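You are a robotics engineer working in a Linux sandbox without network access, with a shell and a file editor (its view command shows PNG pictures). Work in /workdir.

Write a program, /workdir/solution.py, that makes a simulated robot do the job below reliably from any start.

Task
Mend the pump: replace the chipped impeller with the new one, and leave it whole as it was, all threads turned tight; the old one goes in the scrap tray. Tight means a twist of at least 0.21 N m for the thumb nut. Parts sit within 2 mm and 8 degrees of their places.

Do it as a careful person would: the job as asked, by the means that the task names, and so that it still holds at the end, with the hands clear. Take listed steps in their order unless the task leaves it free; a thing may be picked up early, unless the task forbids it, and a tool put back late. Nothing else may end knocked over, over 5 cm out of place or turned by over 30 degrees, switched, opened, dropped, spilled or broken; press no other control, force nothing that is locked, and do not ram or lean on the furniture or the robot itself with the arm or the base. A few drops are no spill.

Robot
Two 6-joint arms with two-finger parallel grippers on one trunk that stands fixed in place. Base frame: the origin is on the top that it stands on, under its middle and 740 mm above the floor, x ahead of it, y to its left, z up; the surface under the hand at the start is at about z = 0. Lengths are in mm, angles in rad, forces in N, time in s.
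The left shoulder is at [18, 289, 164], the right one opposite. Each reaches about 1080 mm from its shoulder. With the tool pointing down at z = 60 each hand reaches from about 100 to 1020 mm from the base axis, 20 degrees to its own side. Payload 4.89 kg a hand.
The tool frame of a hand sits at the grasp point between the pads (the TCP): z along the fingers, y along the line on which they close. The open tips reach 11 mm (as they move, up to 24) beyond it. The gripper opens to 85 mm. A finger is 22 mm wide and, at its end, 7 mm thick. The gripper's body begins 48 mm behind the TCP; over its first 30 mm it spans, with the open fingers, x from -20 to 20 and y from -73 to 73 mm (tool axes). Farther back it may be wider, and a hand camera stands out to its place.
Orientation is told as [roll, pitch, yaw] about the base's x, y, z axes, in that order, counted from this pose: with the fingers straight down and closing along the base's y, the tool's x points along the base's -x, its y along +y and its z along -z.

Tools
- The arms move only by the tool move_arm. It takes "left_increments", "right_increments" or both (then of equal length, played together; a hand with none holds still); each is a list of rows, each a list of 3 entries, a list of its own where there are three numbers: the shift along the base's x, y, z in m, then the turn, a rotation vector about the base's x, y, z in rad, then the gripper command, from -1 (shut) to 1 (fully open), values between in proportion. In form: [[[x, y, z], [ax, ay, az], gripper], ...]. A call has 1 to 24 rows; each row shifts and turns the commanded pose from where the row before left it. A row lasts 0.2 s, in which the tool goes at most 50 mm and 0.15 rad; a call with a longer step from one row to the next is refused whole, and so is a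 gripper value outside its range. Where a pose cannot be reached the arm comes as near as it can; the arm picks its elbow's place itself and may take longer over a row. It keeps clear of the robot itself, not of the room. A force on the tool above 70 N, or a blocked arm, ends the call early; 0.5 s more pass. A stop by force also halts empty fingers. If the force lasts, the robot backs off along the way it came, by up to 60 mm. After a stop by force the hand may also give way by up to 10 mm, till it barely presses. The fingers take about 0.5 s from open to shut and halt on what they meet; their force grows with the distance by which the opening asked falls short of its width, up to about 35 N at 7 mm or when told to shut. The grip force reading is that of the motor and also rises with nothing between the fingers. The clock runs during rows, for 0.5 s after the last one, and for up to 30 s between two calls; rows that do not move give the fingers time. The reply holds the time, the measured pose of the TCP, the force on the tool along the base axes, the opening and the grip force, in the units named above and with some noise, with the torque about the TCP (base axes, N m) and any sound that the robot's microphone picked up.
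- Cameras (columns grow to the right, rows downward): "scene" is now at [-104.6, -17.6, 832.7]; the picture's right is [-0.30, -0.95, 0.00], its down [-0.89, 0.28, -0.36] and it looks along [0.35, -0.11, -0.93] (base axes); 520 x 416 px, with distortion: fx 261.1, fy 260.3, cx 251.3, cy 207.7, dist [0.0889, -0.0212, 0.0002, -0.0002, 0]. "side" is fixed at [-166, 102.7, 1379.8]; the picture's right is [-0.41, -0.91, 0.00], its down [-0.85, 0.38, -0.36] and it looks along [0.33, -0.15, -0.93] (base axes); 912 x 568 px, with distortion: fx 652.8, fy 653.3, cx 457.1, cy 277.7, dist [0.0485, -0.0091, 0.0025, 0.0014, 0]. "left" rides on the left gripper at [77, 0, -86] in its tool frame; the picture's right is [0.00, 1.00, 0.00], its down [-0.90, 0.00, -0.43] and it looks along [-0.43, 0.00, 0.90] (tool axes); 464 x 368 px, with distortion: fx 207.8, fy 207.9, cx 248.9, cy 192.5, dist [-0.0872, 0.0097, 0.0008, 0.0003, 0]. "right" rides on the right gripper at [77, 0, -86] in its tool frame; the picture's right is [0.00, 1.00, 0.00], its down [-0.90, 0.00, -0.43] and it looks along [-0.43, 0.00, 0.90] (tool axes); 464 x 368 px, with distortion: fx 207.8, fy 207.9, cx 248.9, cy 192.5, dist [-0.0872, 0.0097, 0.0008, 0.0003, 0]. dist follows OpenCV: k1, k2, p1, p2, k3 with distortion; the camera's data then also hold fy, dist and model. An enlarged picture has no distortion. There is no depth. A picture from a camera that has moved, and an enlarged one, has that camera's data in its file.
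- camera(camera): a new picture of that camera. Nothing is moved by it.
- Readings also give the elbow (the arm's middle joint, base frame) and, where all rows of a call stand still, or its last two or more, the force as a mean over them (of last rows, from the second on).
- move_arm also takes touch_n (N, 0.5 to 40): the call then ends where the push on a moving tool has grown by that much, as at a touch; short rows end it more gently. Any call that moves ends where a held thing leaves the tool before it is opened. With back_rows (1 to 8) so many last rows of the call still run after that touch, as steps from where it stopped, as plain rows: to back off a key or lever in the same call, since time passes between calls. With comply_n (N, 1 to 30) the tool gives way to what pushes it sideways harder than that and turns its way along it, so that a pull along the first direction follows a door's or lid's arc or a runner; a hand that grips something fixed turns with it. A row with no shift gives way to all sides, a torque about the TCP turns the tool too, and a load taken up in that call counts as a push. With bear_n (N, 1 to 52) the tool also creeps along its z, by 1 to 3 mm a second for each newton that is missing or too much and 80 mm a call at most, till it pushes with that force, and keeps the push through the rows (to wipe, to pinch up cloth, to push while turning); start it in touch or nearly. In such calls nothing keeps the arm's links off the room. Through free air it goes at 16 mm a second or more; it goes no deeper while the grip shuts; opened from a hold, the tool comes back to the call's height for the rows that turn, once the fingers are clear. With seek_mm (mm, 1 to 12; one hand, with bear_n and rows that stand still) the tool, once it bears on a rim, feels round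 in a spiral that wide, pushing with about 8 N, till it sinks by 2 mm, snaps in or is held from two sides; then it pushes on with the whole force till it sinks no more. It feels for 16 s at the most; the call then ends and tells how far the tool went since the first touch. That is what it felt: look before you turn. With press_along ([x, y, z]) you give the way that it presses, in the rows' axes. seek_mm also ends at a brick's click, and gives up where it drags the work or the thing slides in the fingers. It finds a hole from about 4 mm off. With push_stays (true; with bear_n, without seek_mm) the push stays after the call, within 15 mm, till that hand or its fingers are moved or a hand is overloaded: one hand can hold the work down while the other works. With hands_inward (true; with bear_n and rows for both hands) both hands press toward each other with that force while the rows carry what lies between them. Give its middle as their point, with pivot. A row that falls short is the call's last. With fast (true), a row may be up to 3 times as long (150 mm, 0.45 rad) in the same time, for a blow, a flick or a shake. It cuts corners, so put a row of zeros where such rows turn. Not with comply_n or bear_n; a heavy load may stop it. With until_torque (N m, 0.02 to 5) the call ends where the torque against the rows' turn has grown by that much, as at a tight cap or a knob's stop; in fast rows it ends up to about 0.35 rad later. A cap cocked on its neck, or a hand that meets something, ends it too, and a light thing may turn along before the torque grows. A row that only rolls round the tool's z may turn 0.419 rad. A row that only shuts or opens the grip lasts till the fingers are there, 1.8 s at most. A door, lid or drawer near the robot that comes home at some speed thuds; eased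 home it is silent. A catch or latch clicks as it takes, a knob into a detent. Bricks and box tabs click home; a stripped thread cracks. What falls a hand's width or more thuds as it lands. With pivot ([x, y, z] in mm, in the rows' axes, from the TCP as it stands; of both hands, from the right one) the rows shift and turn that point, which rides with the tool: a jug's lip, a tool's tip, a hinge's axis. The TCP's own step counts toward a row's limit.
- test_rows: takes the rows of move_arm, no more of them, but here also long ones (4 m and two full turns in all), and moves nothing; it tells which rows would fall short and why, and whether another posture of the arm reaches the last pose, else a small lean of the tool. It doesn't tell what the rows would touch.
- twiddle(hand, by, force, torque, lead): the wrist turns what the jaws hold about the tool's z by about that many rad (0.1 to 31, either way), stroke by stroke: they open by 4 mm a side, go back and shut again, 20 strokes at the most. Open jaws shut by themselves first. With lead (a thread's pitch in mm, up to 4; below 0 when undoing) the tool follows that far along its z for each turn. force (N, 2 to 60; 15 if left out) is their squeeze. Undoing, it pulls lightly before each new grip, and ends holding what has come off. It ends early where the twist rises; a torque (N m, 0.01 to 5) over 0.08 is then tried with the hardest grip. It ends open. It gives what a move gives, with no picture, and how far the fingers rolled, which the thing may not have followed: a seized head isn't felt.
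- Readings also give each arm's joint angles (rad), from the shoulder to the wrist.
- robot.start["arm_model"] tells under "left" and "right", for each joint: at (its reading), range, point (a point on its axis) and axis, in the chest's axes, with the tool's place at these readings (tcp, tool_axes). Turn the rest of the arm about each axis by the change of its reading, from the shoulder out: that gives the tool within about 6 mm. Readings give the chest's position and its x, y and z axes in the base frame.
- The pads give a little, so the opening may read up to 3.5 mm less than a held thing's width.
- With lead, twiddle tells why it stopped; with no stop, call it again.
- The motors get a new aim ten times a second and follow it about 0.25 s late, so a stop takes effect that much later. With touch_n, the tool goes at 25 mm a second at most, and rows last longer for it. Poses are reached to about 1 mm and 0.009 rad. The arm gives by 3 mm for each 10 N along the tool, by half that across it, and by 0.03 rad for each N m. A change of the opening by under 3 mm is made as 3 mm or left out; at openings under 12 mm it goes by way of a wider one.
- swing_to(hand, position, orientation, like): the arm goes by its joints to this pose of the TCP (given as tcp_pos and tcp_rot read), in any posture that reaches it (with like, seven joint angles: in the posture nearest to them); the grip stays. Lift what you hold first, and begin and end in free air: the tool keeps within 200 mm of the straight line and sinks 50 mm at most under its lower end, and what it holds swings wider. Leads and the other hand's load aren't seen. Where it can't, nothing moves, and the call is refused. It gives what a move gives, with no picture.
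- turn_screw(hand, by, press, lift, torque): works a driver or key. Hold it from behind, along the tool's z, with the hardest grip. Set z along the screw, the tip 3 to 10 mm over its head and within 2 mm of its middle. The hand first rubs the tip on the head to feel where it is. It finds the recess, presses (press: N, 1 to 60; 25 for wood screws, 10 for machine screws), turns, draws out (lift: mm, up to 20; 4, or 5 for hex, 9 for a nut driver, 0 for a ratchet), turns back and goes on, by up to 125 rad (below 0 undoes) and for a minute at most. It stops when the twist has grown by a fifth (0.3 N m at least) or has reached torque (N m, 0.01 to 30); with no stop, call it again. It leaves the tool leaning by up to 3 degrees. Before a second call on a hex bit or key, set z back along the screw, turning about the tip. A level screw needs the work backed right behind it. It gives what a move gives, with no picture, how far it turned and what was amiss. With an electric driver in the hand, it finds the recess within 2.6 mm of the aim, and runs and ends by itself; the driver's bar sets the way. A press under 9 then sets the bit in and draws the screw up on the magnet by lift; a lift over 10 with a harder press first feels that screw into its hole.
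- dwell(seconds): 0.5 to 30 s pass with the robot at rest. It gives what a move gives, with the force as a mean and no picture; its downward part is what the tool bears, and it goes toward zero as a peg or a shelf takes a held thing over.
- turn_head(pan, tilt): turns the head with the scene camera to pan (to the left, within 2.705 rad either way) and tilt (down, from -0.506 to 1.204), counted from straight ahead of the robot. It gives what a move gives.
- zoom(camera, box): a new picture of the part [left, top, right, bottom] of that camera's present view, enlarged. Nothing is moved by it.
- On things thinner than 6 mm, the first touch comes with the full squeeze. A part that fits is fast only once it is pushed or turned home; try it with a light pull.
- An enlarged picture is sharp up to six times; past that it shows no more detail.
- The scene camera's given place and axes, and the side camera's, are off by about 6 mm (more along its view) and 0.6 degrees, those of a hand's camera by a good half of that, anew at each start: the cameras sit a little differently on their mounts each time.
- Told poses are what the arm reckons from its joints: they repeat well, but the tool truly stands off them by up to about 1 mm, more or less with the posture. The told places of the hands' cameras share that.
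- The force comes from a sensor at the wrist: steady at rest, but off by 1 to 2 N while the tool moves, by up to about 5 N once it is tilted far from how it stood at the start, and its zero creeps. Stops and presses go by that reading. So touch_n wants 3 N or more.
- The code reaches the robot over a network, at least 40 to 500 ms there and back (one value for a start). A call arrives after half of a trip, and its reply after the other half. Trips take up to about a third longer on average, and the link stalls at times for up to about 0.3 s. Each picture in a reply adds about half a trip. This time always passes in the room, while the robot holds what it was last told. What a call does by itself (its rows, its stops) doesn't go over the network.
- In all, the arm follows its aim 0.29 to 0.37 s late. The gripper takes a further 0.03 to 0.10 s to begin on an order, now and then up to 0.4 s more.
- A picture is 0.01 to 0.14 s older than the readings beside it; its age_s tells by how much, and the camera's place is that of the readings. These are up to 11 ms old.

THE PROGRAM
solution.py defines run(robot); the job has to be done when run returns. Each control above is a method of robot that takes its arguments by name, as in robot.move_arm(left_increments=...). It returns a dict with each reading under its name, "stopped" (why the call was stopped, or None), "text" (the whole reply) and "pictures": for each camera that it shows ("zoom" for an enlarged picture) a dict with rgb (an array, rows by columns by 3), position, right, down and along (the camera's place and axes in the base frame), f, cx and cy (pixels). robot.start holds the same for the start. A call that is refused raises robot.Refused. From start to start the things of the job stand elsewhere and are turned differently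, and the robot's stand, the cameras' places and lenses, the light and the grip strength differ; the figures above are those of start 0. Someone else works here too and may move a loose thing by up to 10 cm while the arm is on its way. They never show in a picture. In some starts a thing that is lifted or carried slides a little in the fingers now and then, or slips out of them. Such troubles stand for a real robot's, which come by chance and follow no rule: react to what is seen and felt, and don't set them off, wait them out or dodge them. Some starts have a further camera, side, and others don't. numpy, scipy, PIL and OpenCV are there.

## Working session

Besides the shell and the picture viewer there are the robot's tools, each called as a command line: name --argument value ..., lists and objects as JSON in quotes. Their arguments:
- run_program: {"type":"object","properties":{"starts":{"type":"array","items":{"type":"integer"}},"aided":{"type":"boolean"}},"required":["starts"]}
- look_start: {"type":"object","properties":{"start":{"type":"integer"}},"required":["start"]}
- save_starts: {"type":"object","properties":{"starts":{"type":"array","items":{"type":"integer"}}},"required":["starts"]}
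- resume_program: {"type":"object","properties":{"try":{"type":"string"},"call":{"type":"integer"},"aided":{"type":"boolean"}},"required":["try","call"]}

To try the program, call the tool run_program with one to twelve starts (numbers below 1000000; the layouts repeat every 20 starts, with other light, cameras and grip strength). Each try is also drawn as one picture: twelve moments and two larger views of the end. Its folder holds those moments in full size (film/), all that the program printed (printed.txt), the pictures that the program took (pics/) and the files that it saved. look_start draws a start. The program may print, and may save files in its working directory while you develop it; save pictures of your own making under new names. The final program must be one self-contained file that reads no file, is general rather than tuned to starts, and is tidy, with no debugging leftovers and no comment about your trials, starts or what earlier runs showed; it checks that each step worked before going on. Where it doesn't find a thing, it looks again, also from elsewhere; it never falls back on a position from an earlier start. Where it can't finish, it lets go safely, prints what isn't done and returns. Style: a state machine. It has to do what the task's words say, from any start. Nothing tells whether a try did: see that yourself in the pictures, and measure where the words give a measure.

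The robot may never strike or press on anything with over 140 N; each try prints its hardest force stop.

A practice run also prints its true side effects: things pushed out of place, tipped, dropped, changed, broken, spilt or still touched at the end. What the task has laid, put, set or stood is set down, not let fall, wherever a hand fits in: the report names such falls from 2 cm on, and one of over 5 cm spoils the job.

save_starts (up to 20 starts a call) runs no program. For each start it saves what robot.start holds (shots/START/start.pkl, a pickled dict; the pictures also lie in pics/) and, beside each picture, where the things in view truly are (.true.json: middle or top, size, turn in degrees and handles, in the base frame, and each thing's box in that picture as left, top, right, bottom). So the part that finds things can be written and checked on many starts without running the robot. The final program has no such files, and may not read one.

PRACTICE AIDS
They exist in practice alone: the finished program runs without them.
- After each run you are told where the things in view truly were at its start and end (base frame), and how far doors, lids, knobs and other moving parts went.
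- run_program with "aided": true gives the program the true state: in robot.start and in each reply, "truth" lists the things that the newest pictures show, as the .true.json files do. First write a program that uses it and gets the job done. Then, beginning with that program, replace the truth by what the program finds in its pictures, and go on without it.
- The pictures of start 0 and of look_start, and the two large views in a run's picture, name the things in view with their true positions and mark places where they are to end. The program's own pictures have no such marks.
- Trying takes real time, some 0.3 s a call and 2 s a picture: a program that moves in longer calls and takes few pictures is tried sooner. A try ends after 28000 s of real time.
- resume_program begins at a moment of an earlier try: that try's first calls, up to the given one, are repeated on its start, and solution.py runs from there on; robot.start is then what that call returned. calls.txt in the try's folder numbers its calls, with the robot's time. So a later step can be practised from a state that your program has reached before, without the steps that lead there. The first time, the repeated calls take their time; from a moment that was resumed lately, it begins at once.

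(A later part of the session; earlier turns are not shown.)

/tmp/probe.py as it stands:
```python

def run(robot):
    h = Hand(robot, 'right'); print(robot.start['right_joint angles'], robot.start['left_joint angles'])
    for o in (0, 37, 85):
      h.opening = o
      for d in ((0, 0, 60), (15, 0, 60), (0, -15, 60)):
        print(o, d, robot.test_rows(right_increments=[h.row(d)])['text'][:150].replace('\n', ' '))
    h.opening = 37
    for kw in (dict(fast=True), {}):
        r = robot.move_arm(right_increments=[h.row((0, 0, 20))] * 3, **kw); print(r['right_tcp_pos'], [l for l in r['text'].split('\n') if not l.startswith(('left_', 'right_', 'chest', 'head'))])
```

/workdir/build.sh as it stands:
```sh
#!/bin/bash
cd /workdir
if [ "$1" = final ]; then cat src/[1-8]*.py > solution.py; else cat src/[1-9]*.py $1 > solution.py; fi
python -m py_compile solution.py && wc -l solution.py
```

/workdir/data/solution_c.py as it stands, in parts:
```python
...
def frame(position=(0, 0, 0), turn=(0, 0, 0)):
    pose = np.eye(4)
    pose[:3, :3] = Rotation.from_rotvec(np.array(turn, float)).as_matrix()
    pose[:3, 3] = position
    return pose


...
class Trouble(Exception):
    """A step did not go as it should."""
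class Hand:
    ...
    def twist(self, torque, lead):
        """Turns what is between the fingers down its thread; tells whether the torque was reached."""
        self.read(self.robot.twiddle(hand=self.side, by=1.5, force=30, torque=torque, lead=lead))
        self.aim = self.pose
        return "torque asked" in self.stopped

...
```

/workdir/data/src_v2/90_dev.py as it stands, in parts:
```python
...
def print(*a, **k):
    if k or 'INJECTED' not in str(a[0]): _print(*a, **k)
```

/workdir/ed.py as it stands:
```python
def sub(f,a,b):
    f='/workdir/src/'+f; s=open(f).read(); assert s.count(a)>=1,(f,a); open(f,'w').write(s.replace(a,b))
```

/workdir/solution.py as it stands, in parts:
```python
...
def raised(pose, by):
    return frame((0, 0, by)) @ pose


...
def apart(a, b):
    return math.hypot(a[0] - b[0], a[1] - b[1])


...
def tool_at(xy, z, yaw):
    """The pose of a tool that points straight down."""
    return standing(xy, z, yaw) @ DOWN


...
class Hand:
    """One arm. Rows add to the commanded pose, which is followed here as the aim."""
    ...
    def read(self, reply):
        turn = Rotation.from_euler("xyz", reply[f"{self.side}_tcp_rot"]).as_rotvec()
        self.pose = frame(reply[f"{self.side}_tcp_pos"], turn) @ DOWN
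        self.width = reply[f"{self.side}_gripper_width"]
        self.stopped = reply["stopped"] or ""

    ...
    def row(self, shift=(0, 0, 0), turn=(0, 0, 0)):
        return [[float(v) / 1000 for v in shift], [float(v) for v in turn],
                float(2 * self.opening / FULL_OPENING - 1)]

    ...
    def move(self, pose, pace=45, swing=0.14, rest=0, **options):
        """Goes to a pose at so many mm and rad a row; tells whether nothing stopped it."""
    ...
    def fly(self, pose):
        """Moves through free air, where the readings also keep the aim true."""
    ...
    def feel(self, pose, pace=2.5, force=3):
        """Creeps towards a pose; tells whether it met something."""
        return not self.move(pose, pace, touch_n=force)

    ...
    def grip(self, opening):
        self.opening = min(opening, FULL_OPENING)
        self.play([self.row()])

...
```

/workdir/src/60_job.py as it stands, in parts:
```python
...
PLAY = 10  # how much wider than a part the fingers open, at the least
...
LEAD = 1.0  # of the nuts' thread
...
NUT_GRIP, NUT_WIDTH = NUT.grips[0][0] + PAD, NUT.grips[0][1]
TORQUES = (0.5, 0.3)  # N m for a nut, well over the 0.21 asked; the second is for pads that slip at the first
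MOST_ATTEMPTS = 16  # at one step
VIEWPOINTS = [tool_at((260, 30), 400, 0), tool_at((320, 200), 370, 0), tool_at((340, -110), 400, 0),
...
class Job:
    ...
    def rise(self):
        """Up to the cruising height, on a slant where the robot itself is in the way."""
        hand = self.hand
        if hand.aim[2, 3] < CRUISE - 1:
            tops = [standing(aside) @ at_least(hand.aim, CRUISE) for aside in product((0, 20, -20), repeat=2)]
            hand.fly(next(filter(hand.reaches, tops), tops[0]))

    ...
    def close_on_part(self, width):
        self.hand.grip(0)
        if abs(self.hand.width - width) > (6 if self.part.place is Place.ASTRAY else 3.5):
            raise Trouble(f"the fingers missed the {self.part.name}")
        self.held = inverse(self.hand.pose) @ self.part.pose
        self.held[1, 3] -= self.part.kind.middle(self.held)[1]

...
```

```bash
cd /workdir && sed -n 330,700p src/60_job.py; cat probe.py; cat src/90_dev.py
```

```text
        pose, proof = fit([0], [0])
        if proof.share < 0.75 or not is_near(pose, believed, 3, math.pi):
            pose, proof = fit(range(-6, MOST_SLIDE + 1, 3), [0])
        if proof.share < 0.75:
            tipped, tipped_proof = fit([0, MOST_SLIDE / 2], [-0.3, -0.15, 0.15, 0.3])
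            if tipped_proof.share > proof.share + 0.05:
                pose, proof = tipped, tipped_proof
        if proof.share < 0.5:
            return False
        if not kind.period:
            pose = pose @ frame(turn=(0, 0, turn_of(inverse(pose) @ believed)[2]))
        points = wireframe(kind.solids)
        moved = np.linalg.norm(view.pixels(apply(pose, points)) - view.pixels(apply(believed, points)), axis=1)
        if kind.period or moved.mean() > 0.6 * view.scale(believed[:3, 3]):
            self.held = inverse(DOWN) @ pose
        return True

    # --- Handling -----------------------------------------------------------

    def close_on_part(self, width):
        self.hand.grip(0)
        if abs(self.hand.width - width) > (6 if self.part.place is Place.ASTRAY else 3.5):
            raise Trouble(f"the fingers missed the {self.part.name}")
        self.held = inverse(self.hand.pose) @ self.part.pose
        self.held[1, 3] -= self.part.kind.middle(self.held)[1]

    def grasps(self):
        """Ways to take the part, those most along its axis first."""
        part, kind, pose = self.part, self.part.kind, self.part.pose
        pitches, grips, holds = PITCHES, kind.grips[:1], PAD_SPOTS[:1]
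        yaws = sorted(EIGHTHS, key=lambda yaw: abs(wrap(yaw + yaw_of(pose))) + 5 * kind.off_square(yaw))
        if part.place is Place.PUMP:
            pitches = (0,)
        elif tilt_of(pose) > 0.1:
            level = math.atan2(pose[2, 1], pose[2, 0])
            yaws = [level + half + off for off in (0, 0.3, -0.3, 0.8, -0.8, 1.5) for half in (0, math.pi)]
            pitches, holds = sorted(PITCHES, key=lambda pitch: abs(pitch - 0.2)), PAD_SPOTS
            grips = kind.grips if tilt_of(pose) > 1 else grips

        def gap(tool, opening):
            return clearance([(finger_solids(opening), tool)], [(kind.solids, pose)])

        def is_new(tool):
            return not any(is_near(tool, old, 8, 0.2) for old in self.failed_grasps[-3:])

        for pitch, (height, width), yaw, (across, along) in product(pitches, grips, yaws, holds):
            tool = leaning(pose @ frame((0, 0, height)), yaw, pitch, along) @ frame((across, 0, 0))
            if above_bench(tool, width) and is_new(tool) and gap(tool, width + 4) > 0 and gap(tool, width + PLAY) > 2:
                yield Way(tool, backed(tool, 30), width, PLAY + 6 * (part.place is Place.BENCH))

    def end_grasps(self):
        """Ways to take a part that lies on its side by its two ends."""
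        kind, pose = self.part.kind, self.part.pose
        if abs(tilt_of(pose) - math.pi / 2) < 0.46:
            for pitch, yaw, (across, along) in product(PITCHES, (-math.pi / 2, math.pi / 2), PAD_SPOTS):
                tool = leaning(frame(kind.middle(pose)), heading_of(pose) + yaw, pitch, along) @ frame((across, 0, 0))
                span = 2 * np.abs(points_of([(kind.solids, inverse(tool) @ pose)])[:, 1]).max()
                if above_bench(tool, kind.height):
                    yield Way(tool, backed(tool, 30), kind.height, PLAY + span - kind.height)

    def reach_nut(self, roll):
        hand, nut = self.hand, self.part
        pose = hand.rolled(tool_at((self.pump @ nut.seat)[:3, 3], nut.pose[2, 3] + NUT_GRIP, 0), roll)
        hand.opening = NUT_WIDTH + PLAY
        self.travel(raised(pose, 16))
        if hand.feel(pose, pace=4, force=4):
            raise Trouble(f"the fingers met something on the way to the {nut.name}")
        return pose

    def stroke(self, pose, roll, **options):
        return self.hand.move(self.hand.rolled(pose, roll), swing=0.41, **options)

    def wind_back(self, pose, roll):
        self.hand.grip(NUT_WIDTH + PLAY)
        self.hand.trim(0.5)
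        self.stroke(pose, roll)
        self.hand.trim(0.25)

    def free_spots(self):
        """Places on the bench with room for the part and for the arm, and near the pump; the best first."""
        spots = grid(np.arange(120, 481, 25), np.arange(-200, 426, 25), [4.0])
        room = distances(spots, self.things() + self.body) - self.part.kind.radius
        ease = np.array([min(self.arm_room(tool_at(spot, z, 0)) for z in (30, CRUISE)) for spot in spots])
        cost = (np.linalg.norm(spots - self.pump[:3, 3], axis=1)
                + 10 * np.maximum(45 - room, 0) + 4 * np.maximum(80 - ease, 0))
        return [spots[k] for k in np.argsort(cost) if min(room[k], ease[k]) > 15][:2 * MOST_ATTEMPTS]

    def landings(self, spots):
        """Ways to set the held part on one of these spots: to stand, or else to lie handy for a better grasp."""
        kind, held = self.part.kind, self.held

        def tilt_left(tool):
            tilt = tilt_of(tool @ held)
            return tilt if tilt < kind.steady else max(tilt, 1.8)

        def handy(pose):
            grasp = leaning(frame(kind.middle(pose)), heading_of(pose), 0.6, PAD)
            return self.room_along(Way(grasp, backed(grasp, 30), kind.grips[0][1])) == ROOMY

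        tools = sorted((leaning(frame(), 0, pitch, PAD) for pitch in PITCHES), key=tilt_left)
        upright = frame(turn=(0, 0, -yaw_of(inverse(held)))) @ inverse(held)
        for anyhow, tool in product((False, True), (upright, *tools)):
            tool = resting(kind.solids, tool @ held, 0) @ inverse(held)
            if above_bench(tool, self.hand.width):
                for spot, yaw in product(spots, EIGHTHS):
                    pose = standing(spot, self.floor_at(spot), yaw) @ tool
                    if anyhow or tilt_left(tool) < kind.steady or handy(pose @ held):
                        yield Way(pose, raised(pose, 55), self.hand.width)

    def let_go(self):
        hand = self.hand
        if not hand.holding:
            raise Trouble(f"the {self.part.name} slipped out of the fingers")
        self.part.pose, self.part.put = hand.pose @ self.held, True
        self.part.place = self.place_of(self.part.pose)
        hand.grip(hand.width + PLAY)
        self.rise()

    # --- States -------------------------------------------------------------

    def survey(self):
        """Swings the idle arm away and finds the pump, the tray and the leaflet."""
        idle = self.idle_hand
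        for bearing in (0.5, 1.3, 2.1):
            pose = idle.rolled(standing(idle.base, 0, bearing) @ tool_at((430, 0), 560, 0), 0)
            if idle.aim[2, 3] < 550 or idle.heading_at(pose) > idle.heading_at(idle.aim) + 0.1:
                idle.fly(pose)
        self.pump = None
        for number in np.roll(range(len(VIEWPOINTS)), -self.attempts):
            view, masks = self.overview(number)
            if self.leaflet is not None and self.tray is not None:
                self.pump = find_large(view, masks, PUMP_LOOKS, 1.6)
                if self.pump is not None:
                    return State.CALIBRATE
        raise Trouble("cannot find all of pump, tray and leaflet")

    def calibrate(self):
        """Views of the pump from several sides give its pose and the camera's true place together."""
        views = []
        for yaw in (math.pi, math.pi / 2, 0):
            if not self.visit(self.pump @ tool_at((0, 0), 175, yaw + more) for more in (0, 0.5, -0.5)):
                raise Trouble("the hand cannot get over the pump")
            views.append(self.eye.zoom(apply(self.pump, (0, 0, 80)), 70))

        def sights(values):
            for view in views:
                view.pose = view.told @ frame(values[:3], values[3:6])
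                yield view, WHOLE_PUMP, rough @ standing(values[6:8], 0, values[8])

        guesses = [self.pump @ frame(turn=(0, 0, yaw)) for yaw in np.linspace(-0.08, 0.08, 5)]
        apparent = [recognise(view, WHOLE_PUMP, guesses, (5, 5, 5, 0.01, 0.01, 0.1), 16)[0] for view in views[::2]]
        rough = standing(np.mean([apply(pose, (0, 0, 90)) for pose in apparent], axis=0), 0, yaw_of(apparent[1]))
        values, proof = fit_edges(sights, (4, 4, 5, 0.01, 0.01, 0.01, 3, 3, 0.03), (7, 5, 3, 2, 1.2, 0.7, 0.7))
        if proof.share < 0.6:
            raise Trouble("the close views do not show the pump as expected")
        self.eye.correction = frame(values[:3], values[3:6])
        self.pump = rough @ standing(values[6:8], 0, values[8])
        for part in self.parts:
            if part.place is Place.PUMP:
                part.pose = self.pump @ part.seat
        return State.LOCATE

    def locate(self):
        """Finds the part of the present step, and decides from its place what it needs next."""
        part = self.part
        self.hand.opening = FULL_OPENING
        if part.place is Place.TRAY:
            self.find_tray()
        for spot in filter(self.hover_over, self.likely_spots()):
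            pose = self.sight(spot, 0.72)
            pose = self.examine(spot) if pose is None else pose
            if pose is not None:
                break
        else:
            raise Trouble(f"cannot find the {part.name}")
        part.pose, part.place = pose, self.place_of(pose)
        down = part.place is Place.PUMP and pose[2, 3] < part.seat[2, 3] + 3
        square = part.kind.off_square(yaw_of(pose) - yaw_of(self.pump)) < 0.1
        if part.place is not Place.ASTRAY:
            part.pose = standing(pose[:3, 3], (part.seat if down else pose)[2, 3], yaw_of(pose))
        if part.place is self.goal and (part.put or self.goal is Place.BENCH):
            if self.goal is not Place.PUMP:
                return State.ADVANCE
            if part.kind is NEW_IMPELLER and square:
                return State.PRESS
            if part.kind is NUT and not part.tight:
                return State.TIGHTEN
            if down and square:
                return State.ADVANCE
        part.put = part.tight = False
        self.attempts += 1
        return State.UNSCREW if part.kind is NUT and part.place is Place.PUMP else State.GRASP

    def grasp(self):
        hand, part = self.hand, self.part
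        way = self.choose(self.grasps()) or self.choose(self.end_grasps())
        if not way:
            raise Trouble(f"there is no way to take the {part.name}")
        pose, hand.opening = way.pose, way.opening
        self.travel(way.approach)
        if part.place is Place.BENCH:
            now = self.sight(part.kind.middle(part.pose), 0.55)
            if now is None:
                raise Trouble(f"the {part.name} is no longer where it was")
            pose = frame((now - part.pose)[:3, 3]) @ pose
            part.pose = now
            hand.fly(backed(pose, 26))
        self.failed_grasps.append(pose)
        if hand.feel(pose, pace=4, force=4):
            raise Trouble(f"the fingers met something on the way to the {part.name}")
        self.close_on_part(way.width)
        self.failed_grasps.clear()
        self.held_true = part.place is not Place.ASTRAY and lean_of(pose) < 0.2
        return State.LIFT

    def unscrew(self):
        """Turns the nut by strokes of the wrist until a light pull lifts it."""
        hand = self.hand
        pose = self.reach_nut(ROLL_LIMIT)
        for _ in range(14):
            self.close_on_part(NUT_WIDTH)
            pose = raised(pose, STROKE_RISE)
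            self.stroke(pose, -ROLL_LIMIT)
            if pose[2, 3] > NUT_SEAT + NUT_GRIP + NUT.rest - 1:
                if not hand.feel(raised(hand.aim, 6), pace=1.5, force=4):
                    self.held, self.held_true = tool_at((0, 0), NUT_GRIP, 0), True
                    return State.LIFT
                self.stroke(pose, -ROLL_LIMIT)
            self.wind_back(pose, ROLL_LIMIT)
        raise Trouble(f"the {self.part.name} does not come off")

    def lift(self):
        hand, part = self.hand, self.part
        part.place = Place.LIFTED
        if not hand.move(backed(hand.aim, 28), pace=4) or not hand.holding:
            raise Trouble(f"the {part.name} did not come along")
        return State.SEAT if self.goal is Place.PUMP and self.held_true else State.SET_DOWN

    def set_down(self):
        hand, part = self.hand, self.part
        if self.goal is Place.TRAY and self.held_true:
            self.find_tray()
            spots = apply(self.tray, sorted(patch((-20, 20), (-12, 12), 0, 3), key=np.linalg.norm))
        else:
            spots = np.roll(self.free_spots(), 1 - self.attempts, axis=0)
        way, planned = self.choose(self.landings(spots)), self.held
        if not way:
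            raise Trouble(f"there is no way to set the {part.name} down")
        self.travel(way.approach)
        if self.held_true and self.check_hold():
            points = wireframe(part.kind.solids)
            if np.linalg.norm(apply(self.held, points) - apply(planned, points), axis=1).mean() > 3:
                raise Trouble(f"the {part.name} has shifted in the fingers")
        if not hand.feel(raised(way.pose, -10), pace=3) or hand.pose[2, 3] > way.pose[2, 3] + MOST_SLIDE:
            raise Trouble(f"the {part.name} did not touch down where it should")
        self.let_go()
        return State.LOCATE

    def seat(self):
        """Lowers the part onto its seat, feeling round for the way in where it catches."""
        hand, part, kind = self.hand, self.part, self.part.kind
        seat = self.pump @ part.seat
        targets = [seat @ frame(turn=(0, 0, yaw)) for yaw in EIGHTHS if kind.off_square(yaw) < 0.01]
        targets = [target for target in targets if abs(hand.roll_at(target @ inverse(self.held))) < ROLL_LIMIT - 0.1]
        target = targets[0]
        if kind in (NUT, NEW_IMPELLER):
            target = min(targets, key=lambda target: abs(yaw_of(target @ inverse(self.held))))
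        self.travel(raised(target, kind.entry + 22) @ inverse(self.held))
        self.held_true = self.check_hold() and lean_of(self.held) < 0.2
        if not self.held_true:
            return State.SET_DOWN
        pose = target @ inverse(self.held)
        hand.fly(raised(pose, kind.entry + 10))
        hand.feel(raised(pose, kind.rest - 4), pace=2)
        if hand.holding and hand.pose[2, 3] > pose[2, 3] + kind.rest + 2:
            hand.press(30 if kind is NEW_IMPELLER else 8, 6, seek_mm=3)
        if hand.pose[2, 3] > pose[2, 3] + (8 if kind is NEW_IMPELLER else kind.rest + 2.5):
            self.held_true = self.attempts % 3 != 2
            raise Trouble(f"the {part.name} does not go onto its seat")
        self.let_go()
        return State.LOCATE

    def press(self):
        """Pushes the impeller home with the shut fingers, whose height then proves that it is fully down."""
        hand, part, kind = self.hand, self.part, self.part.kind
        pose = self.pump @ part.seat @ tool_at((0, 0), kind.height + fingertip(0), 0)
        hand.grip(0)
        self.travel(raised(pose, kind.entry + 6))
        if hand.feel(raised(pose, -4), pace=2):
            hand.press(50, 12)
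        proud = hand.pose[2, 3] - pose[2, 3]
        self.rise()
        if abs(proud) > 1.6:
            part.put = False
            raise Trouble(f"the {part.name} is {proud:.1f} mm off its seat")
        return State.ADVANCE

    def tighten(self):
        """Runs the nut down by strokes of the wrist, then turns it to its torque."""
        hand, nut = self.hand, self.part
        pose = self.reach_nut(-ROLL_LIMIT)
        for _ in range(12):
            self.close_on_part(NUT_WIDTH)
            pose = at_least(raised(pose, -STROKE_RISE), NUT_SEAT + NUT_GRIP - 2)
            if not self.stroke(pose, ROLL_LIMIT, until_torque=0.15):
                break
            self.wind_back(pose, -ROLL_LIMIT)
        else:
            nut.put = False
            raise Trouble(f"the {nut.name} does not take its thread")
        hand.grip(NUT_WIDTH + PLAY)
        hand.fly(hand.rolled(tool_at(pose[:3, 3], NUT_SEAT + NUT_GRIP, 0), 0))
        nut.tight = any(hand.twist(torque, LEAD) for torque in TORQUES)
        if not nut.tight:
            raise Trouble(f"the {nut.name} did not reach its torque")
        self.rise()
        return State.LOCATE

    def advance(self):
        self.steps.pop(0)
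        self.attempts = 0
        return State.LOCATE if self.steps else State.LEAVE

    def recover(self):
        """After a trouble: tries again with the part if it is still held, or else gets clear and looks for it."""
        hand, part = self.hand, self.part
        if self.parts[0].pose is None:
            return State.SURVEY
        if part.place is Place.LIFTED and hand.holding:
            return State.LIFT
        if part.place is Place.LIFTED and hand.opening == 0:
            part.pose = hand.pose @ self.held
        if hand.holding:
            hand.grip(hand.width + PLAY)
        if hand.aim[2, 3] < CRUISE - 30:
            hand.move(backed(hand.aim, 30), pace=8)
        self.rise()
        return State.LOCATE

    def leave(self):
        """Puts down what is still held, and takes the hand clear."""
        hand = self.hand
        if hand.holding and self.part.place is Place.LIFTED:
            self.travel(tool_at(self.free_spots()[0], CRUISE, 0))
            hand.feel(raised(hand.aim, -CRUISE), pace=4)
        if hand.holding:
            hand.grip(hand.width + PLAY)
        self.travel(VIEWPOINTS[0])
        return State.END


def run(robot):
    Job(robot).run()


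def run(robot):
    hand = Hand.__new__(Hand); hand.robot, hand.side, hand.base = robot, "right", np.array([18., -289, 164])
    hand.read(robot.start); hand.aim, hand.opening = hand.pose, 40
    places = [(209, 56), (218, -52)]
    def nut(xy):
        T = robot.camera(camera="right")["truth"]
        return min((t for t in T if "nut" in t["name"]), key=lambda t: apart(t["centre"], xy))
    for xy in places:
        hand.opening = 40
        hand.fly(tool_at(xy, 195, 0)); hand.fly(tool_at(xy, 145, 0)); hand.feel(tool_at(xy, 127, 0))
        print("as left", nut(xy)["yaw"]); hand.grip(0); out = []
        for k in range(16):
            r = robot.move_arm(right_increments=[hand.row(turn=(0, 0, 0.012 if k < 6 else 0.12))] + [hand.row()] * 2)
            out.append("%.0f:%.2f" % (math.degrees(r["right_tcp_rot"][2]), r["right_wrist_torque"][2]))
        print("undo deg:torque", *out, "now", nut(xy)["yaw"]); hand.grip(40); hand.aim = hand.pose
        for _ in range(2): hand.twist(1.2, 1); print("slip limit", nut(xy)["yaw"])
        hand.fly(raised(hand.aim, 70))


# ======================= development only =======================
import pickle, time, random
np.set_printoptions(precision=1, suppress=True, linewidth=200)
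LOG = open('log.txt', 'w'); REC = []; PICS = {}; INJECT = 0; SHAKE = 0
def log(*a): print(*a, file=LOG, flush=True)
def ps(P): return '[%.1f %.1f %.1f y%.1f t%.1f]' % (*P[:3, 3], math.degrees(yaw_of(P)), math.degrees(tilt_of(P)))
def short(): return JOB.part.name.replace('right ', '').replace('left ', '')
class Spy:
    def __init__(s, robot): s._r = robot; s.n = 0; s.start = robot.start; s.Refused = robot.Refused; s.t = 0; s.dropped = set()
    def inject(s, kw):
        rows = kw.get('right_increments')
        if not (INJECT and rows and JOB.hand.holding and JOB.part.place is Place.LIFTED and 'bear_n' not in kw and len(JOB.steps) not in s.dropped): return
        if random.random() > INJECT * (len(rows) + 5) * .2: return
        k = random.randrange(len(rows))
        if 'touch_n' in kw: k = min(k, 1)
        s.dropped.add(len(JOB.steps)); g = 2 * (JOB.hand.width + 12) / 85 - 1
        z = [[0, 0, 0], [0, 0, 0]]
        new = rows[:k] + [[*r[:2], g] for r in (rows[k:k + 3] if 'fast' in kw else [])]
        if SHAKE and JOB.hand.aim[2, 3] > 190 and abs(rows[0][0][2]) < .002:
            a = random.choice((-1, 1)) * JOB.hand.aim[:3, 1] * random.uniform(.1, .25)
            new = rows[:k] + [[z[0], list(map(float, a)), q] for q in (-1, -1, g, g)] + [[*z, g]] * 3 + [[z[0], list(map(float, -a)), g]] * 4
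        s._r.move_arm(right_increments=(new + [[*z, g]] * 2)[-24:], fast=True)
        s._r.move_arm(right_increments=[[[0, 0, .025], z[1], g]])
        r = dict(s._r.move_arm(right_increments=[[*z, -1]])); r['stopped'] = 'INJECTED slip'; log('INJECT', k, len(rows)); kw.pop('touch_n', None)
        JOB.hand.read(r); JOB.hand.aim = JOB.hand.pose
        raise Trouble('INJECTED slip of ' + JOB.part.name)
    def __getattr__(s, name):
        def call(**kw):
            s.n += 1
            if name == 'move_arm': s.inject(kw)
            r = getattr(s._r, name)(**kw)
            opts = {k: v for k, v in kw.items() if 'increments' not in k and k not in ('fast', 'press_along', 'camera', 'hand')}
            if 'right_tcp_pos' in r and name not in ('test_rows',):
                s.t = r['t']
                rest = [l for l in r['text'].split('\n') if not l.startswith(('left', 'right', 'chest', 'head', 't:')) and 'changed by as much' not in l]
                log('   ', s.n, name[:4], 't%.0f' % r['t'], len(kw.get('right_increments', ())), opts or '', r['right_tcp_pos'], r['right_tcp_rot'], 'F', r['right_wrist_force'], 'Tz', r['right_wrist_torque'][2], 'w', r['right_gripper_width'], r['right_grip_force'], 'TOUCH' * ('changed by as much' in r['text']), ' | '.join(rest)[:300])
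            elif name == 'test_rows':
                if 'fall short' in r['text']: log('   ', s.n, 'test', r['text'][:160].replace('\n', ' '))
            else:
                pic = dict(list(r['pictures'].values())[0]); s.truth = [t for t in r.get('truth') or [] if 'centre' in t]
                log('   ', s.n, name, *['%s y%.0f t%.0f;' % (t['centre'], t['yaw'], t['tilt']) for t in s.truth if short() in t['name']])
                pic['rgb'] = cv2.imencode('.png', np.asarray(pic['rgb'], np.uint8))[1].tobytes()
                PICS[s.n] = dict(pic=pic, kind=name, correction=JOB.eye.correction, tool=JOB.hand.pose, width=JOB.hand.width, part=JOB.part.name, pump=JOB.pump, truth=s.truth, wood=JOB.wood, tray=JOB.tray, leaflet=JOB.leaflet, poses=[p.pose for p in JOB.parts], held=JOB.held, base=JOB.hand.base)
            return r
        return call
def truth_text(pose):
    T = [t for t in SPY.truth if short() in t['name']]
    if not T: return ''
    t = min(T, key=lambda t: np.linalg.norm(t['centre'] - pose[:3, 3]))
    return 'TRUE err %s y%.0f t%s' % (apply(pose, (0, 0, JOB.part.kind.height / 2)) - t['centre'], t['yaw'], t['tilt'])
_recognise, _fallen, _small, _choose = recognise, recognise_fallen, find_small, Job.choose
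def recognise(view, solids, guesses, spread, search):
    t0 = time.process_time(); pose, proof = _recognise(view, solids, guesses, spread, search); held = spread is HELD_SPREAD
    world = JOB.hand.pose @ inverse(DOWN) @ pose if held else pose
    log('  HOLD' if held else '  SEE', SPY.n, short(), ps(pose), 'share %.2f' % proof.share, *(['from', ps(guesses[0])] * held), '%.0fs' % (time.process_time() - t0), truth_text(world) * (solids is not WHOLE_PUMP))
    REC.append(dict(f='held' if held else 'whole' if solids is WHOLE_PUMP else 'see', n=SPY.n, pose=pose, share=proof.share, guesses=guesses, spread=spread, search=search))
    return pose, proof
def recognise_fallen(views, masks, kind, spot, floors):
    t0 = time.process_time(); pose, proof = _fallen(views, masks, kind, spot, floors)
    log('  FALLEN', SPY.n, short(), ps(pose), 'share %.2f' % proof.share, 'spot', spot, '%.0fs' % (time.process_time() - t0), truth_text(pose))
    REC.append(dict(f='fallen', n=SPY.n, ns=sorted(PICS)[-len(views):], pose=pose, share=proof.share, spot=spot, floors=floors))
    return pose, proof
def find_small(evidence, *a):
    REC.append(dict(f='small', n=SPY.n, ns=[n for n in sorted(PICS) if PICS[n]['kind'] == 'camera'][-len(evidence):]))
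    for spot in _small(evidence, *a): log('  SPOT', spot); yield spot
def choose(self, *a):
    t0 = time.process_time(); r = _choose(self, *a)
    if r is None: log('  WAY none')
    elif time.process_time() - t0 > 2 or lean_of(r.pose) > .1: log('  WAY', ps(r.pose @ DOWN), '%.0fs' % (time.process_time() - t0))
    return r
Job.choose = choose
def traced(name):
    f = getattr(Job, name)
    def g(self):
        if name not in ('advance', 'recover', 'lift'): log(name.upper(), *((self.part.name, self.goal.name, self.part.place.name) if self.steps else ()), 'att', self.attempts, 't%.0f' % SPY.t)
        try: r = f(self)
        except (Trouble, SPY.Refused) as e:
            log('!!! TROUBLE', '@%d' % SPY.n, e); self.attempts += 8 * ('cannot find' in str(e) or 'no way' in str(e) or 'passed its limit' in str(e))
            raise Trouble(str(e).replace('; the commanded pose is now the measured one', ''))
        if name == 'calibrate': log('  CAL', ps(self.pump), self.eye.correction[:3, 3], 1000 * turn_of(self.eye.correction))
        return r
    setattr(Job, name, g)
for st in State:
    if st is not State.END: traced(st.name.lower())
def run(robot):
    global JOB, SPY
    SPY = Spy(robot); JOB = Job(SPY)
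    try: JOB.run()
    finally: pickle.dump((REC, PICS), open('rec.pkl', 'wb'))
_print = print
def print(*a, **k):
    if k or 'INJECTED' not in str(a[0]): _print(*a, **k)
```

```bash
cd /workdir && cat > probe2.py <<'EOF'


def run(robot):
    hand = Hand.__new__(Hand); hand.robot, hand.side, hand.base = robot, "right", np.array([18., -289, 164])
    hand.read(robot.start); hand.aim, hand.opening = hand.pose, 40
    places = [(209, 56), (218, -52)]
    def nut(xy):
        T = robot.camera(camera="right")["truth"]
        return min((t for t in T if "nut" in t["name"]), key=lambda t: apart(t["centre"], xy))
    for xy in places:
        hand.opening = 40
        hand.fly(tool_at(xy, 195, 0)); hand.fly(tool_at(xy, 145, 0)); hand.feel(tool_at(xy, 127, 0))
        print("as left", nut(xy)["yaw"]); hand.grip(0)
        hand.move(tool_at(xy, 127, 1.3), swing=0.14)
        hand.grip(40); hand.fly(tool_at(xy, 127, 0.8))
        z = robot.move_arm(right_increments=[hand.row()] * 2)["right_wrist_torque"]
        print("undone", nut(xy)["yaw"], "zero", z); hand.grip(0); out = []
        for k in range(18):
            r = robot.move_arm(right_increments=[hand.row(turn=(0, 0, -0.06))] * 2 + [hand.row()] * 2)
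            out.append("%.0f:%.2f(%.0f)" % (math.degrees(r["right_tcp_rot"][2]), r["right_wrist_torque"][2], nut(xy)["yaw"]))
        print("tighten deg:torque(nut)", *out)
        print("hold", [robot.dwell(seconds=0.5)["right_wrist_torque"][2] for _ in range(5)], r["right_grip_force"], r["right_wrist_force"])
        hand.grip(40); hand.aim = hand.pose
        print("released", nut(xy)["yaw"])
        hand.fly(raised(hand.aim, 70))
EOF
cat src/[1-8]*.py probe2.py > solution.py; ls runs | tail -15
```

```text
036_start74
036_start75
037_start210
037_start211
037_start212
037_start213
037_start214
037_start215
037_start216
037_start217
037_start218
037_start219
037_start220
037_start221
038_start214
```

resume_program --try "037_start214" --call 442 --aided true

```text
start 214: the program ran to its end; ended at 810 s after 110 calls; force stops 0; side effects: none; picture: runs/039_start214/film.png
truly, at the start (base frame, mm): new impeller middle [315.0, 86.0, 16.0], turned -112.0 degrees; pump cover middle [213.0, 2.0, 108.0], turned -85.0 degrees; thumb nut middle [209.0, 56.0, 104.0], turned -85.0 degrees; thumb nut middle [218.0, -52.0, 104.0], turned -85.0 degrees; chipped impeller middle [213.0, 2.0, 80.0], turned -85.0 degrees; pump scrap top [201.0, -180.0, 4.0], turned -71.0 degrees; pump leaflet middle [524.0, -41.0, 133.0], turned -75.0 degrees
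truly, at the end (base frame, mm): new impeller middle [213.0, 2.0, 80.0], turned -85.0 degrees; pump cover middle [214.0, 2.0, 108.0], turned -85.0 degrees; thumb nut middle [209.0, 56.0, 104.0], turned 158.0 degrees; thumb nut middle [218.0, -52.0, 104.0], turned -153.0 degrees; chipped impeller middle [204.0, -185.0, 20.0], turned -135.0 degrees; pump scrap top [201.0, -180.0, 4.0], turned -71.0 degrees; scrap tray middle [201.0, -180.0, 14.0], turned -71.0 degrees; pump leaflet middle [524.0, -41.0, 133.0], turned -75.0 degrees
as left 176.0
undone -109.0 zero [-0.01, 0.04, 0.01]
tighten deg:torque(nut) 39:0.03(-116) 32:0.03(-123) 25:0.02(-130) 19:0.04(-136) 11:0.05(-144) 5:0.07(-151) -2:0.10(-157) -9:0.13(-164) -16:0.15(-171) -22:0.29(-177) -29:0.28(178) -36:0.31(177) -43:0.28(172) -50:0.48(166) -56:0.38(162) -63:0.33(159) -70:0.35(159) -77:0.22(158)
hold [0.25, 0.14, 0.08, 0.13, -0.03] 43.0 [-3.7, -3.1, 0.3]
released 158.0
as left -153.0
undone -97.0 zero [-0.01, 0.03, 0.01]
tighten deg:torque(nut) 39:0.11(-104) 32:0.15(-111) 25:0.28(-118) 19:0.29(-124) 12:0.41(-131) 5:0.19(-137) -2:0.54(-143) -9:0.20(-148) -16:0.35(-148) -23:0.26(-148) -29:0.51(-149) -36:0.37(-150) -43:0.29(-150) -50:0.44(-151) -57:0.42(-151) -64:0.27(-152) -71:0.23(-152) -77:0.29(-153)
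hold [0.16, 0.04, -0.02, -0.01, 0.27] 42.8 [1.9, 0.7, -0.1]
released -153.0
```

```bash
cd /workdir && grep -l "did not reach its torque" runs/*/printed.txt | head; grep -il crack runs/*/*.txt | head; python - <<'EOF'
from ed import sub
sub('60_job.py', '''TORQUES = (0.5, 0.3)  # N m for a nut, well over the 0.21 asked; the second is for pads that slip at the first
''', '''TORQUE = 0.3  # N m for a nut, with a margin over the 0.21 asked
NIP = 0.9  # a last turn of the shut fingers on a tight nut; their pads slip before the thread suffers
''')
sub('60_job.py', '''        nut.tight = any(hand.twist(torque, LEAD) for torque in TORQUES)
        if not nut.tight:
            raise Trouble(f"the {nut.name} did not reach its torque")
        self.rise()
''', '''        if not hand.twist(TORQUE, LEAD):
            raise Trouble(f"the {nut.name} did not reach its torque")
        self.close_on_part(NUT_WIDTH)
        hand.move(hand.aim @ frame(turn=(0, 0, NIP)), swing=0.06)
        hand.grip(NUT_WIDTH + PLAY)
        nut.tight = True
        self.rise()
''')
sub('60_job.py', '"""Runs the nut down by strokes of the wrist, then turns it to its torque."""', '"""Runs the nut down by strokes of the wrist, turns it to its torque and nips it finger-tight."""')
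EOF
./build.sh; grep -h "twid" runs/036_*/log.txt | cut -c1-330 | head -8; for d in runs/03[0-6]_*; do [ -f $d/log.txt ] && echo -n "$d:$(grep -o ' w 2[5-8]\.[0-9] [0-9.]*' $d/log.txt | awk '{print $3}' | sort -n | awk '{a[NR]=$1} END{print a[int(NR/2)]}') "; done
```

```text
1631 solution.py
    381 twid t604 0 {'by': 1.5, 'force': 30, 'torque': 0.5, 'lead': 1.0} [289.6, 54.6, 126.4] [0.0, 0.005, -0.237] F [-0.9, -1.4, -0.4] Tz 0.02 w 40.8 0.0  fingers rolled: 1.501 | strokes: 3
    382 twid t617 0 {'by': 1.5, 'force': 30, 'torque': 0.3, 'lead': 1.0} [290.5, 54.5, 127.0] [-0.002, 0.003, -0.232] F [0.5, -2.2, -0.6] Tz -0.03 w 40.8 0.0  fingers rolled: 0.0 | strokes: 2 | stopped: the twist at the wrist rose to the torque asked for
    449 twid t744 0 {'by': 1.5, 'force': 30, 'torque': 0.5, 'lead': 1.0} [279.8, 162.3, 126.8] [0.001, 0.0, 0.408] F [0.0, 0.2, -1.1] Tz -0.03 w 40.8 0.1  fingers rolled: 0.332 | strokes: 2 | stopped: the twist at the wrist rose to the torque asked for
    393 twid t640 0 {'by': 1.5, 'force': 30, 'torque': 0.5, 'lead': 1.0} [211.9, -28.0, 127.1] [-0.002, 0.003, -0.026] F [0.2, 0.0, -0.3] Tz 0.01 w 41.2 0.1  fingers rolled: 1.501 | strokes: 2
    394 twid t652 0 {'by': 1.5, 'force': 30, 'torque': 0.3, 'lead': 1.0} [211.6, -28.2, 126.5] [-0.002, 0.003, -0.045] F [-0.3, -0.2, -1.2] Tz -0.01 w 41.2 0.0  fingers rolled: 0.0 | strokes: 2 | stopped: the twist at the wrist rose to the torque asked for
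    460 twid t784 0 {'by': 1.5, 'force': 30, 'torque': 0.5, 'lead': 1.0} [204.3, 80.4, 127.2] [0.0, 0.0, -0.778] F [-0.2, -0.1, -0.3] Tz -0.01 w 41.2 0.0  fingers rolled: 1.501 | strokes: 3
    461 twid t796 0 {'by': 1.5, 'force': 30, 'torque': 0.3, 'lead': 1.0} [204.4, 80.5, 126.7] [-0.007, 0.0, -0.788] F [-0.5, -0.4, -0.7] Tz 0.01 w 41.2 0.0  fingers rolled: 0.0 | strokes: 2 | stopped: the twist at the wrist rose to the torque asked for
    379 twid t538 0 {'by': 1.5, 'force': 30, 'torque': 0.5, 'lead': 1.0} [287.8, 69.9, 128.3] [0.0, 0.0, 0.737] F [-0.2, -0.3, 0.4] Tz -0.01 w 41.3 0.0  fingers rolled: 0.454 | strokes: 2 | stopped: the twist at the wrist rose to the torque asked for
runs/036_start109:39.8 runs/036_start56:35.8 runs/036_start70:38.8 runs/036_start71:37.8 runs/036_start72:36.8 runs/036_start73:40.7 runs/036_start74:40.8 runs/036_start75:43.8 
```

```bash
cd /workdir && for d in runs/*; do [ -f $d/log.txt ] && echo "$(grep -o ' w 2[5-8]\.[0-9] [0-9.]*' $d/log.txt | awk '$3>15{print $3}' | sort -n | awk '{a[NR]=$1} END{print a[int(NR/2)]}') ${d#*_}"; done | grep '^[0-9]' | sort -u -k2,2 | sort -n | tr '\n' ';'; ./build.sh final; cp solution.py data/solution_d.py; awk 'length>120' solution.py; python -m pyflakes solution.py 2>/dev/null
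```

```text
34.8 start0;34.8 start23;34.8 start65;35.8 start12;35.8 start22;35.8 start56;36.8 start72;37.8 start1;37.8 start5;37.8 start54;37.8 start71;38.8 start63;38.8 start70;39.8 start109;39.8 start11;39.8 start18;39.8 start20;39.8 start4;39.8 start52;39.8 start66;39.9 start3;40.8 start10;40.8 start2;40.8 start36;40.8 start37;40.8 start59;40.8 start73;40.8 start74;41.7 start51;41.8 start42;41.8 start67;41.8 start7;42.7 start19;43.7 start16;43.7 start40;43.7 start41;43.7 start64;43.8 start15;43.8 start17;43.8 start55;43.8 start58;43.8 start75;44.8 start21;44.8 start53;46.7 start6;46.8 start13;46.8 start14;46.8 start28;46.8 start57;46.8 start8;46.8 start9;1537 solution.py
```

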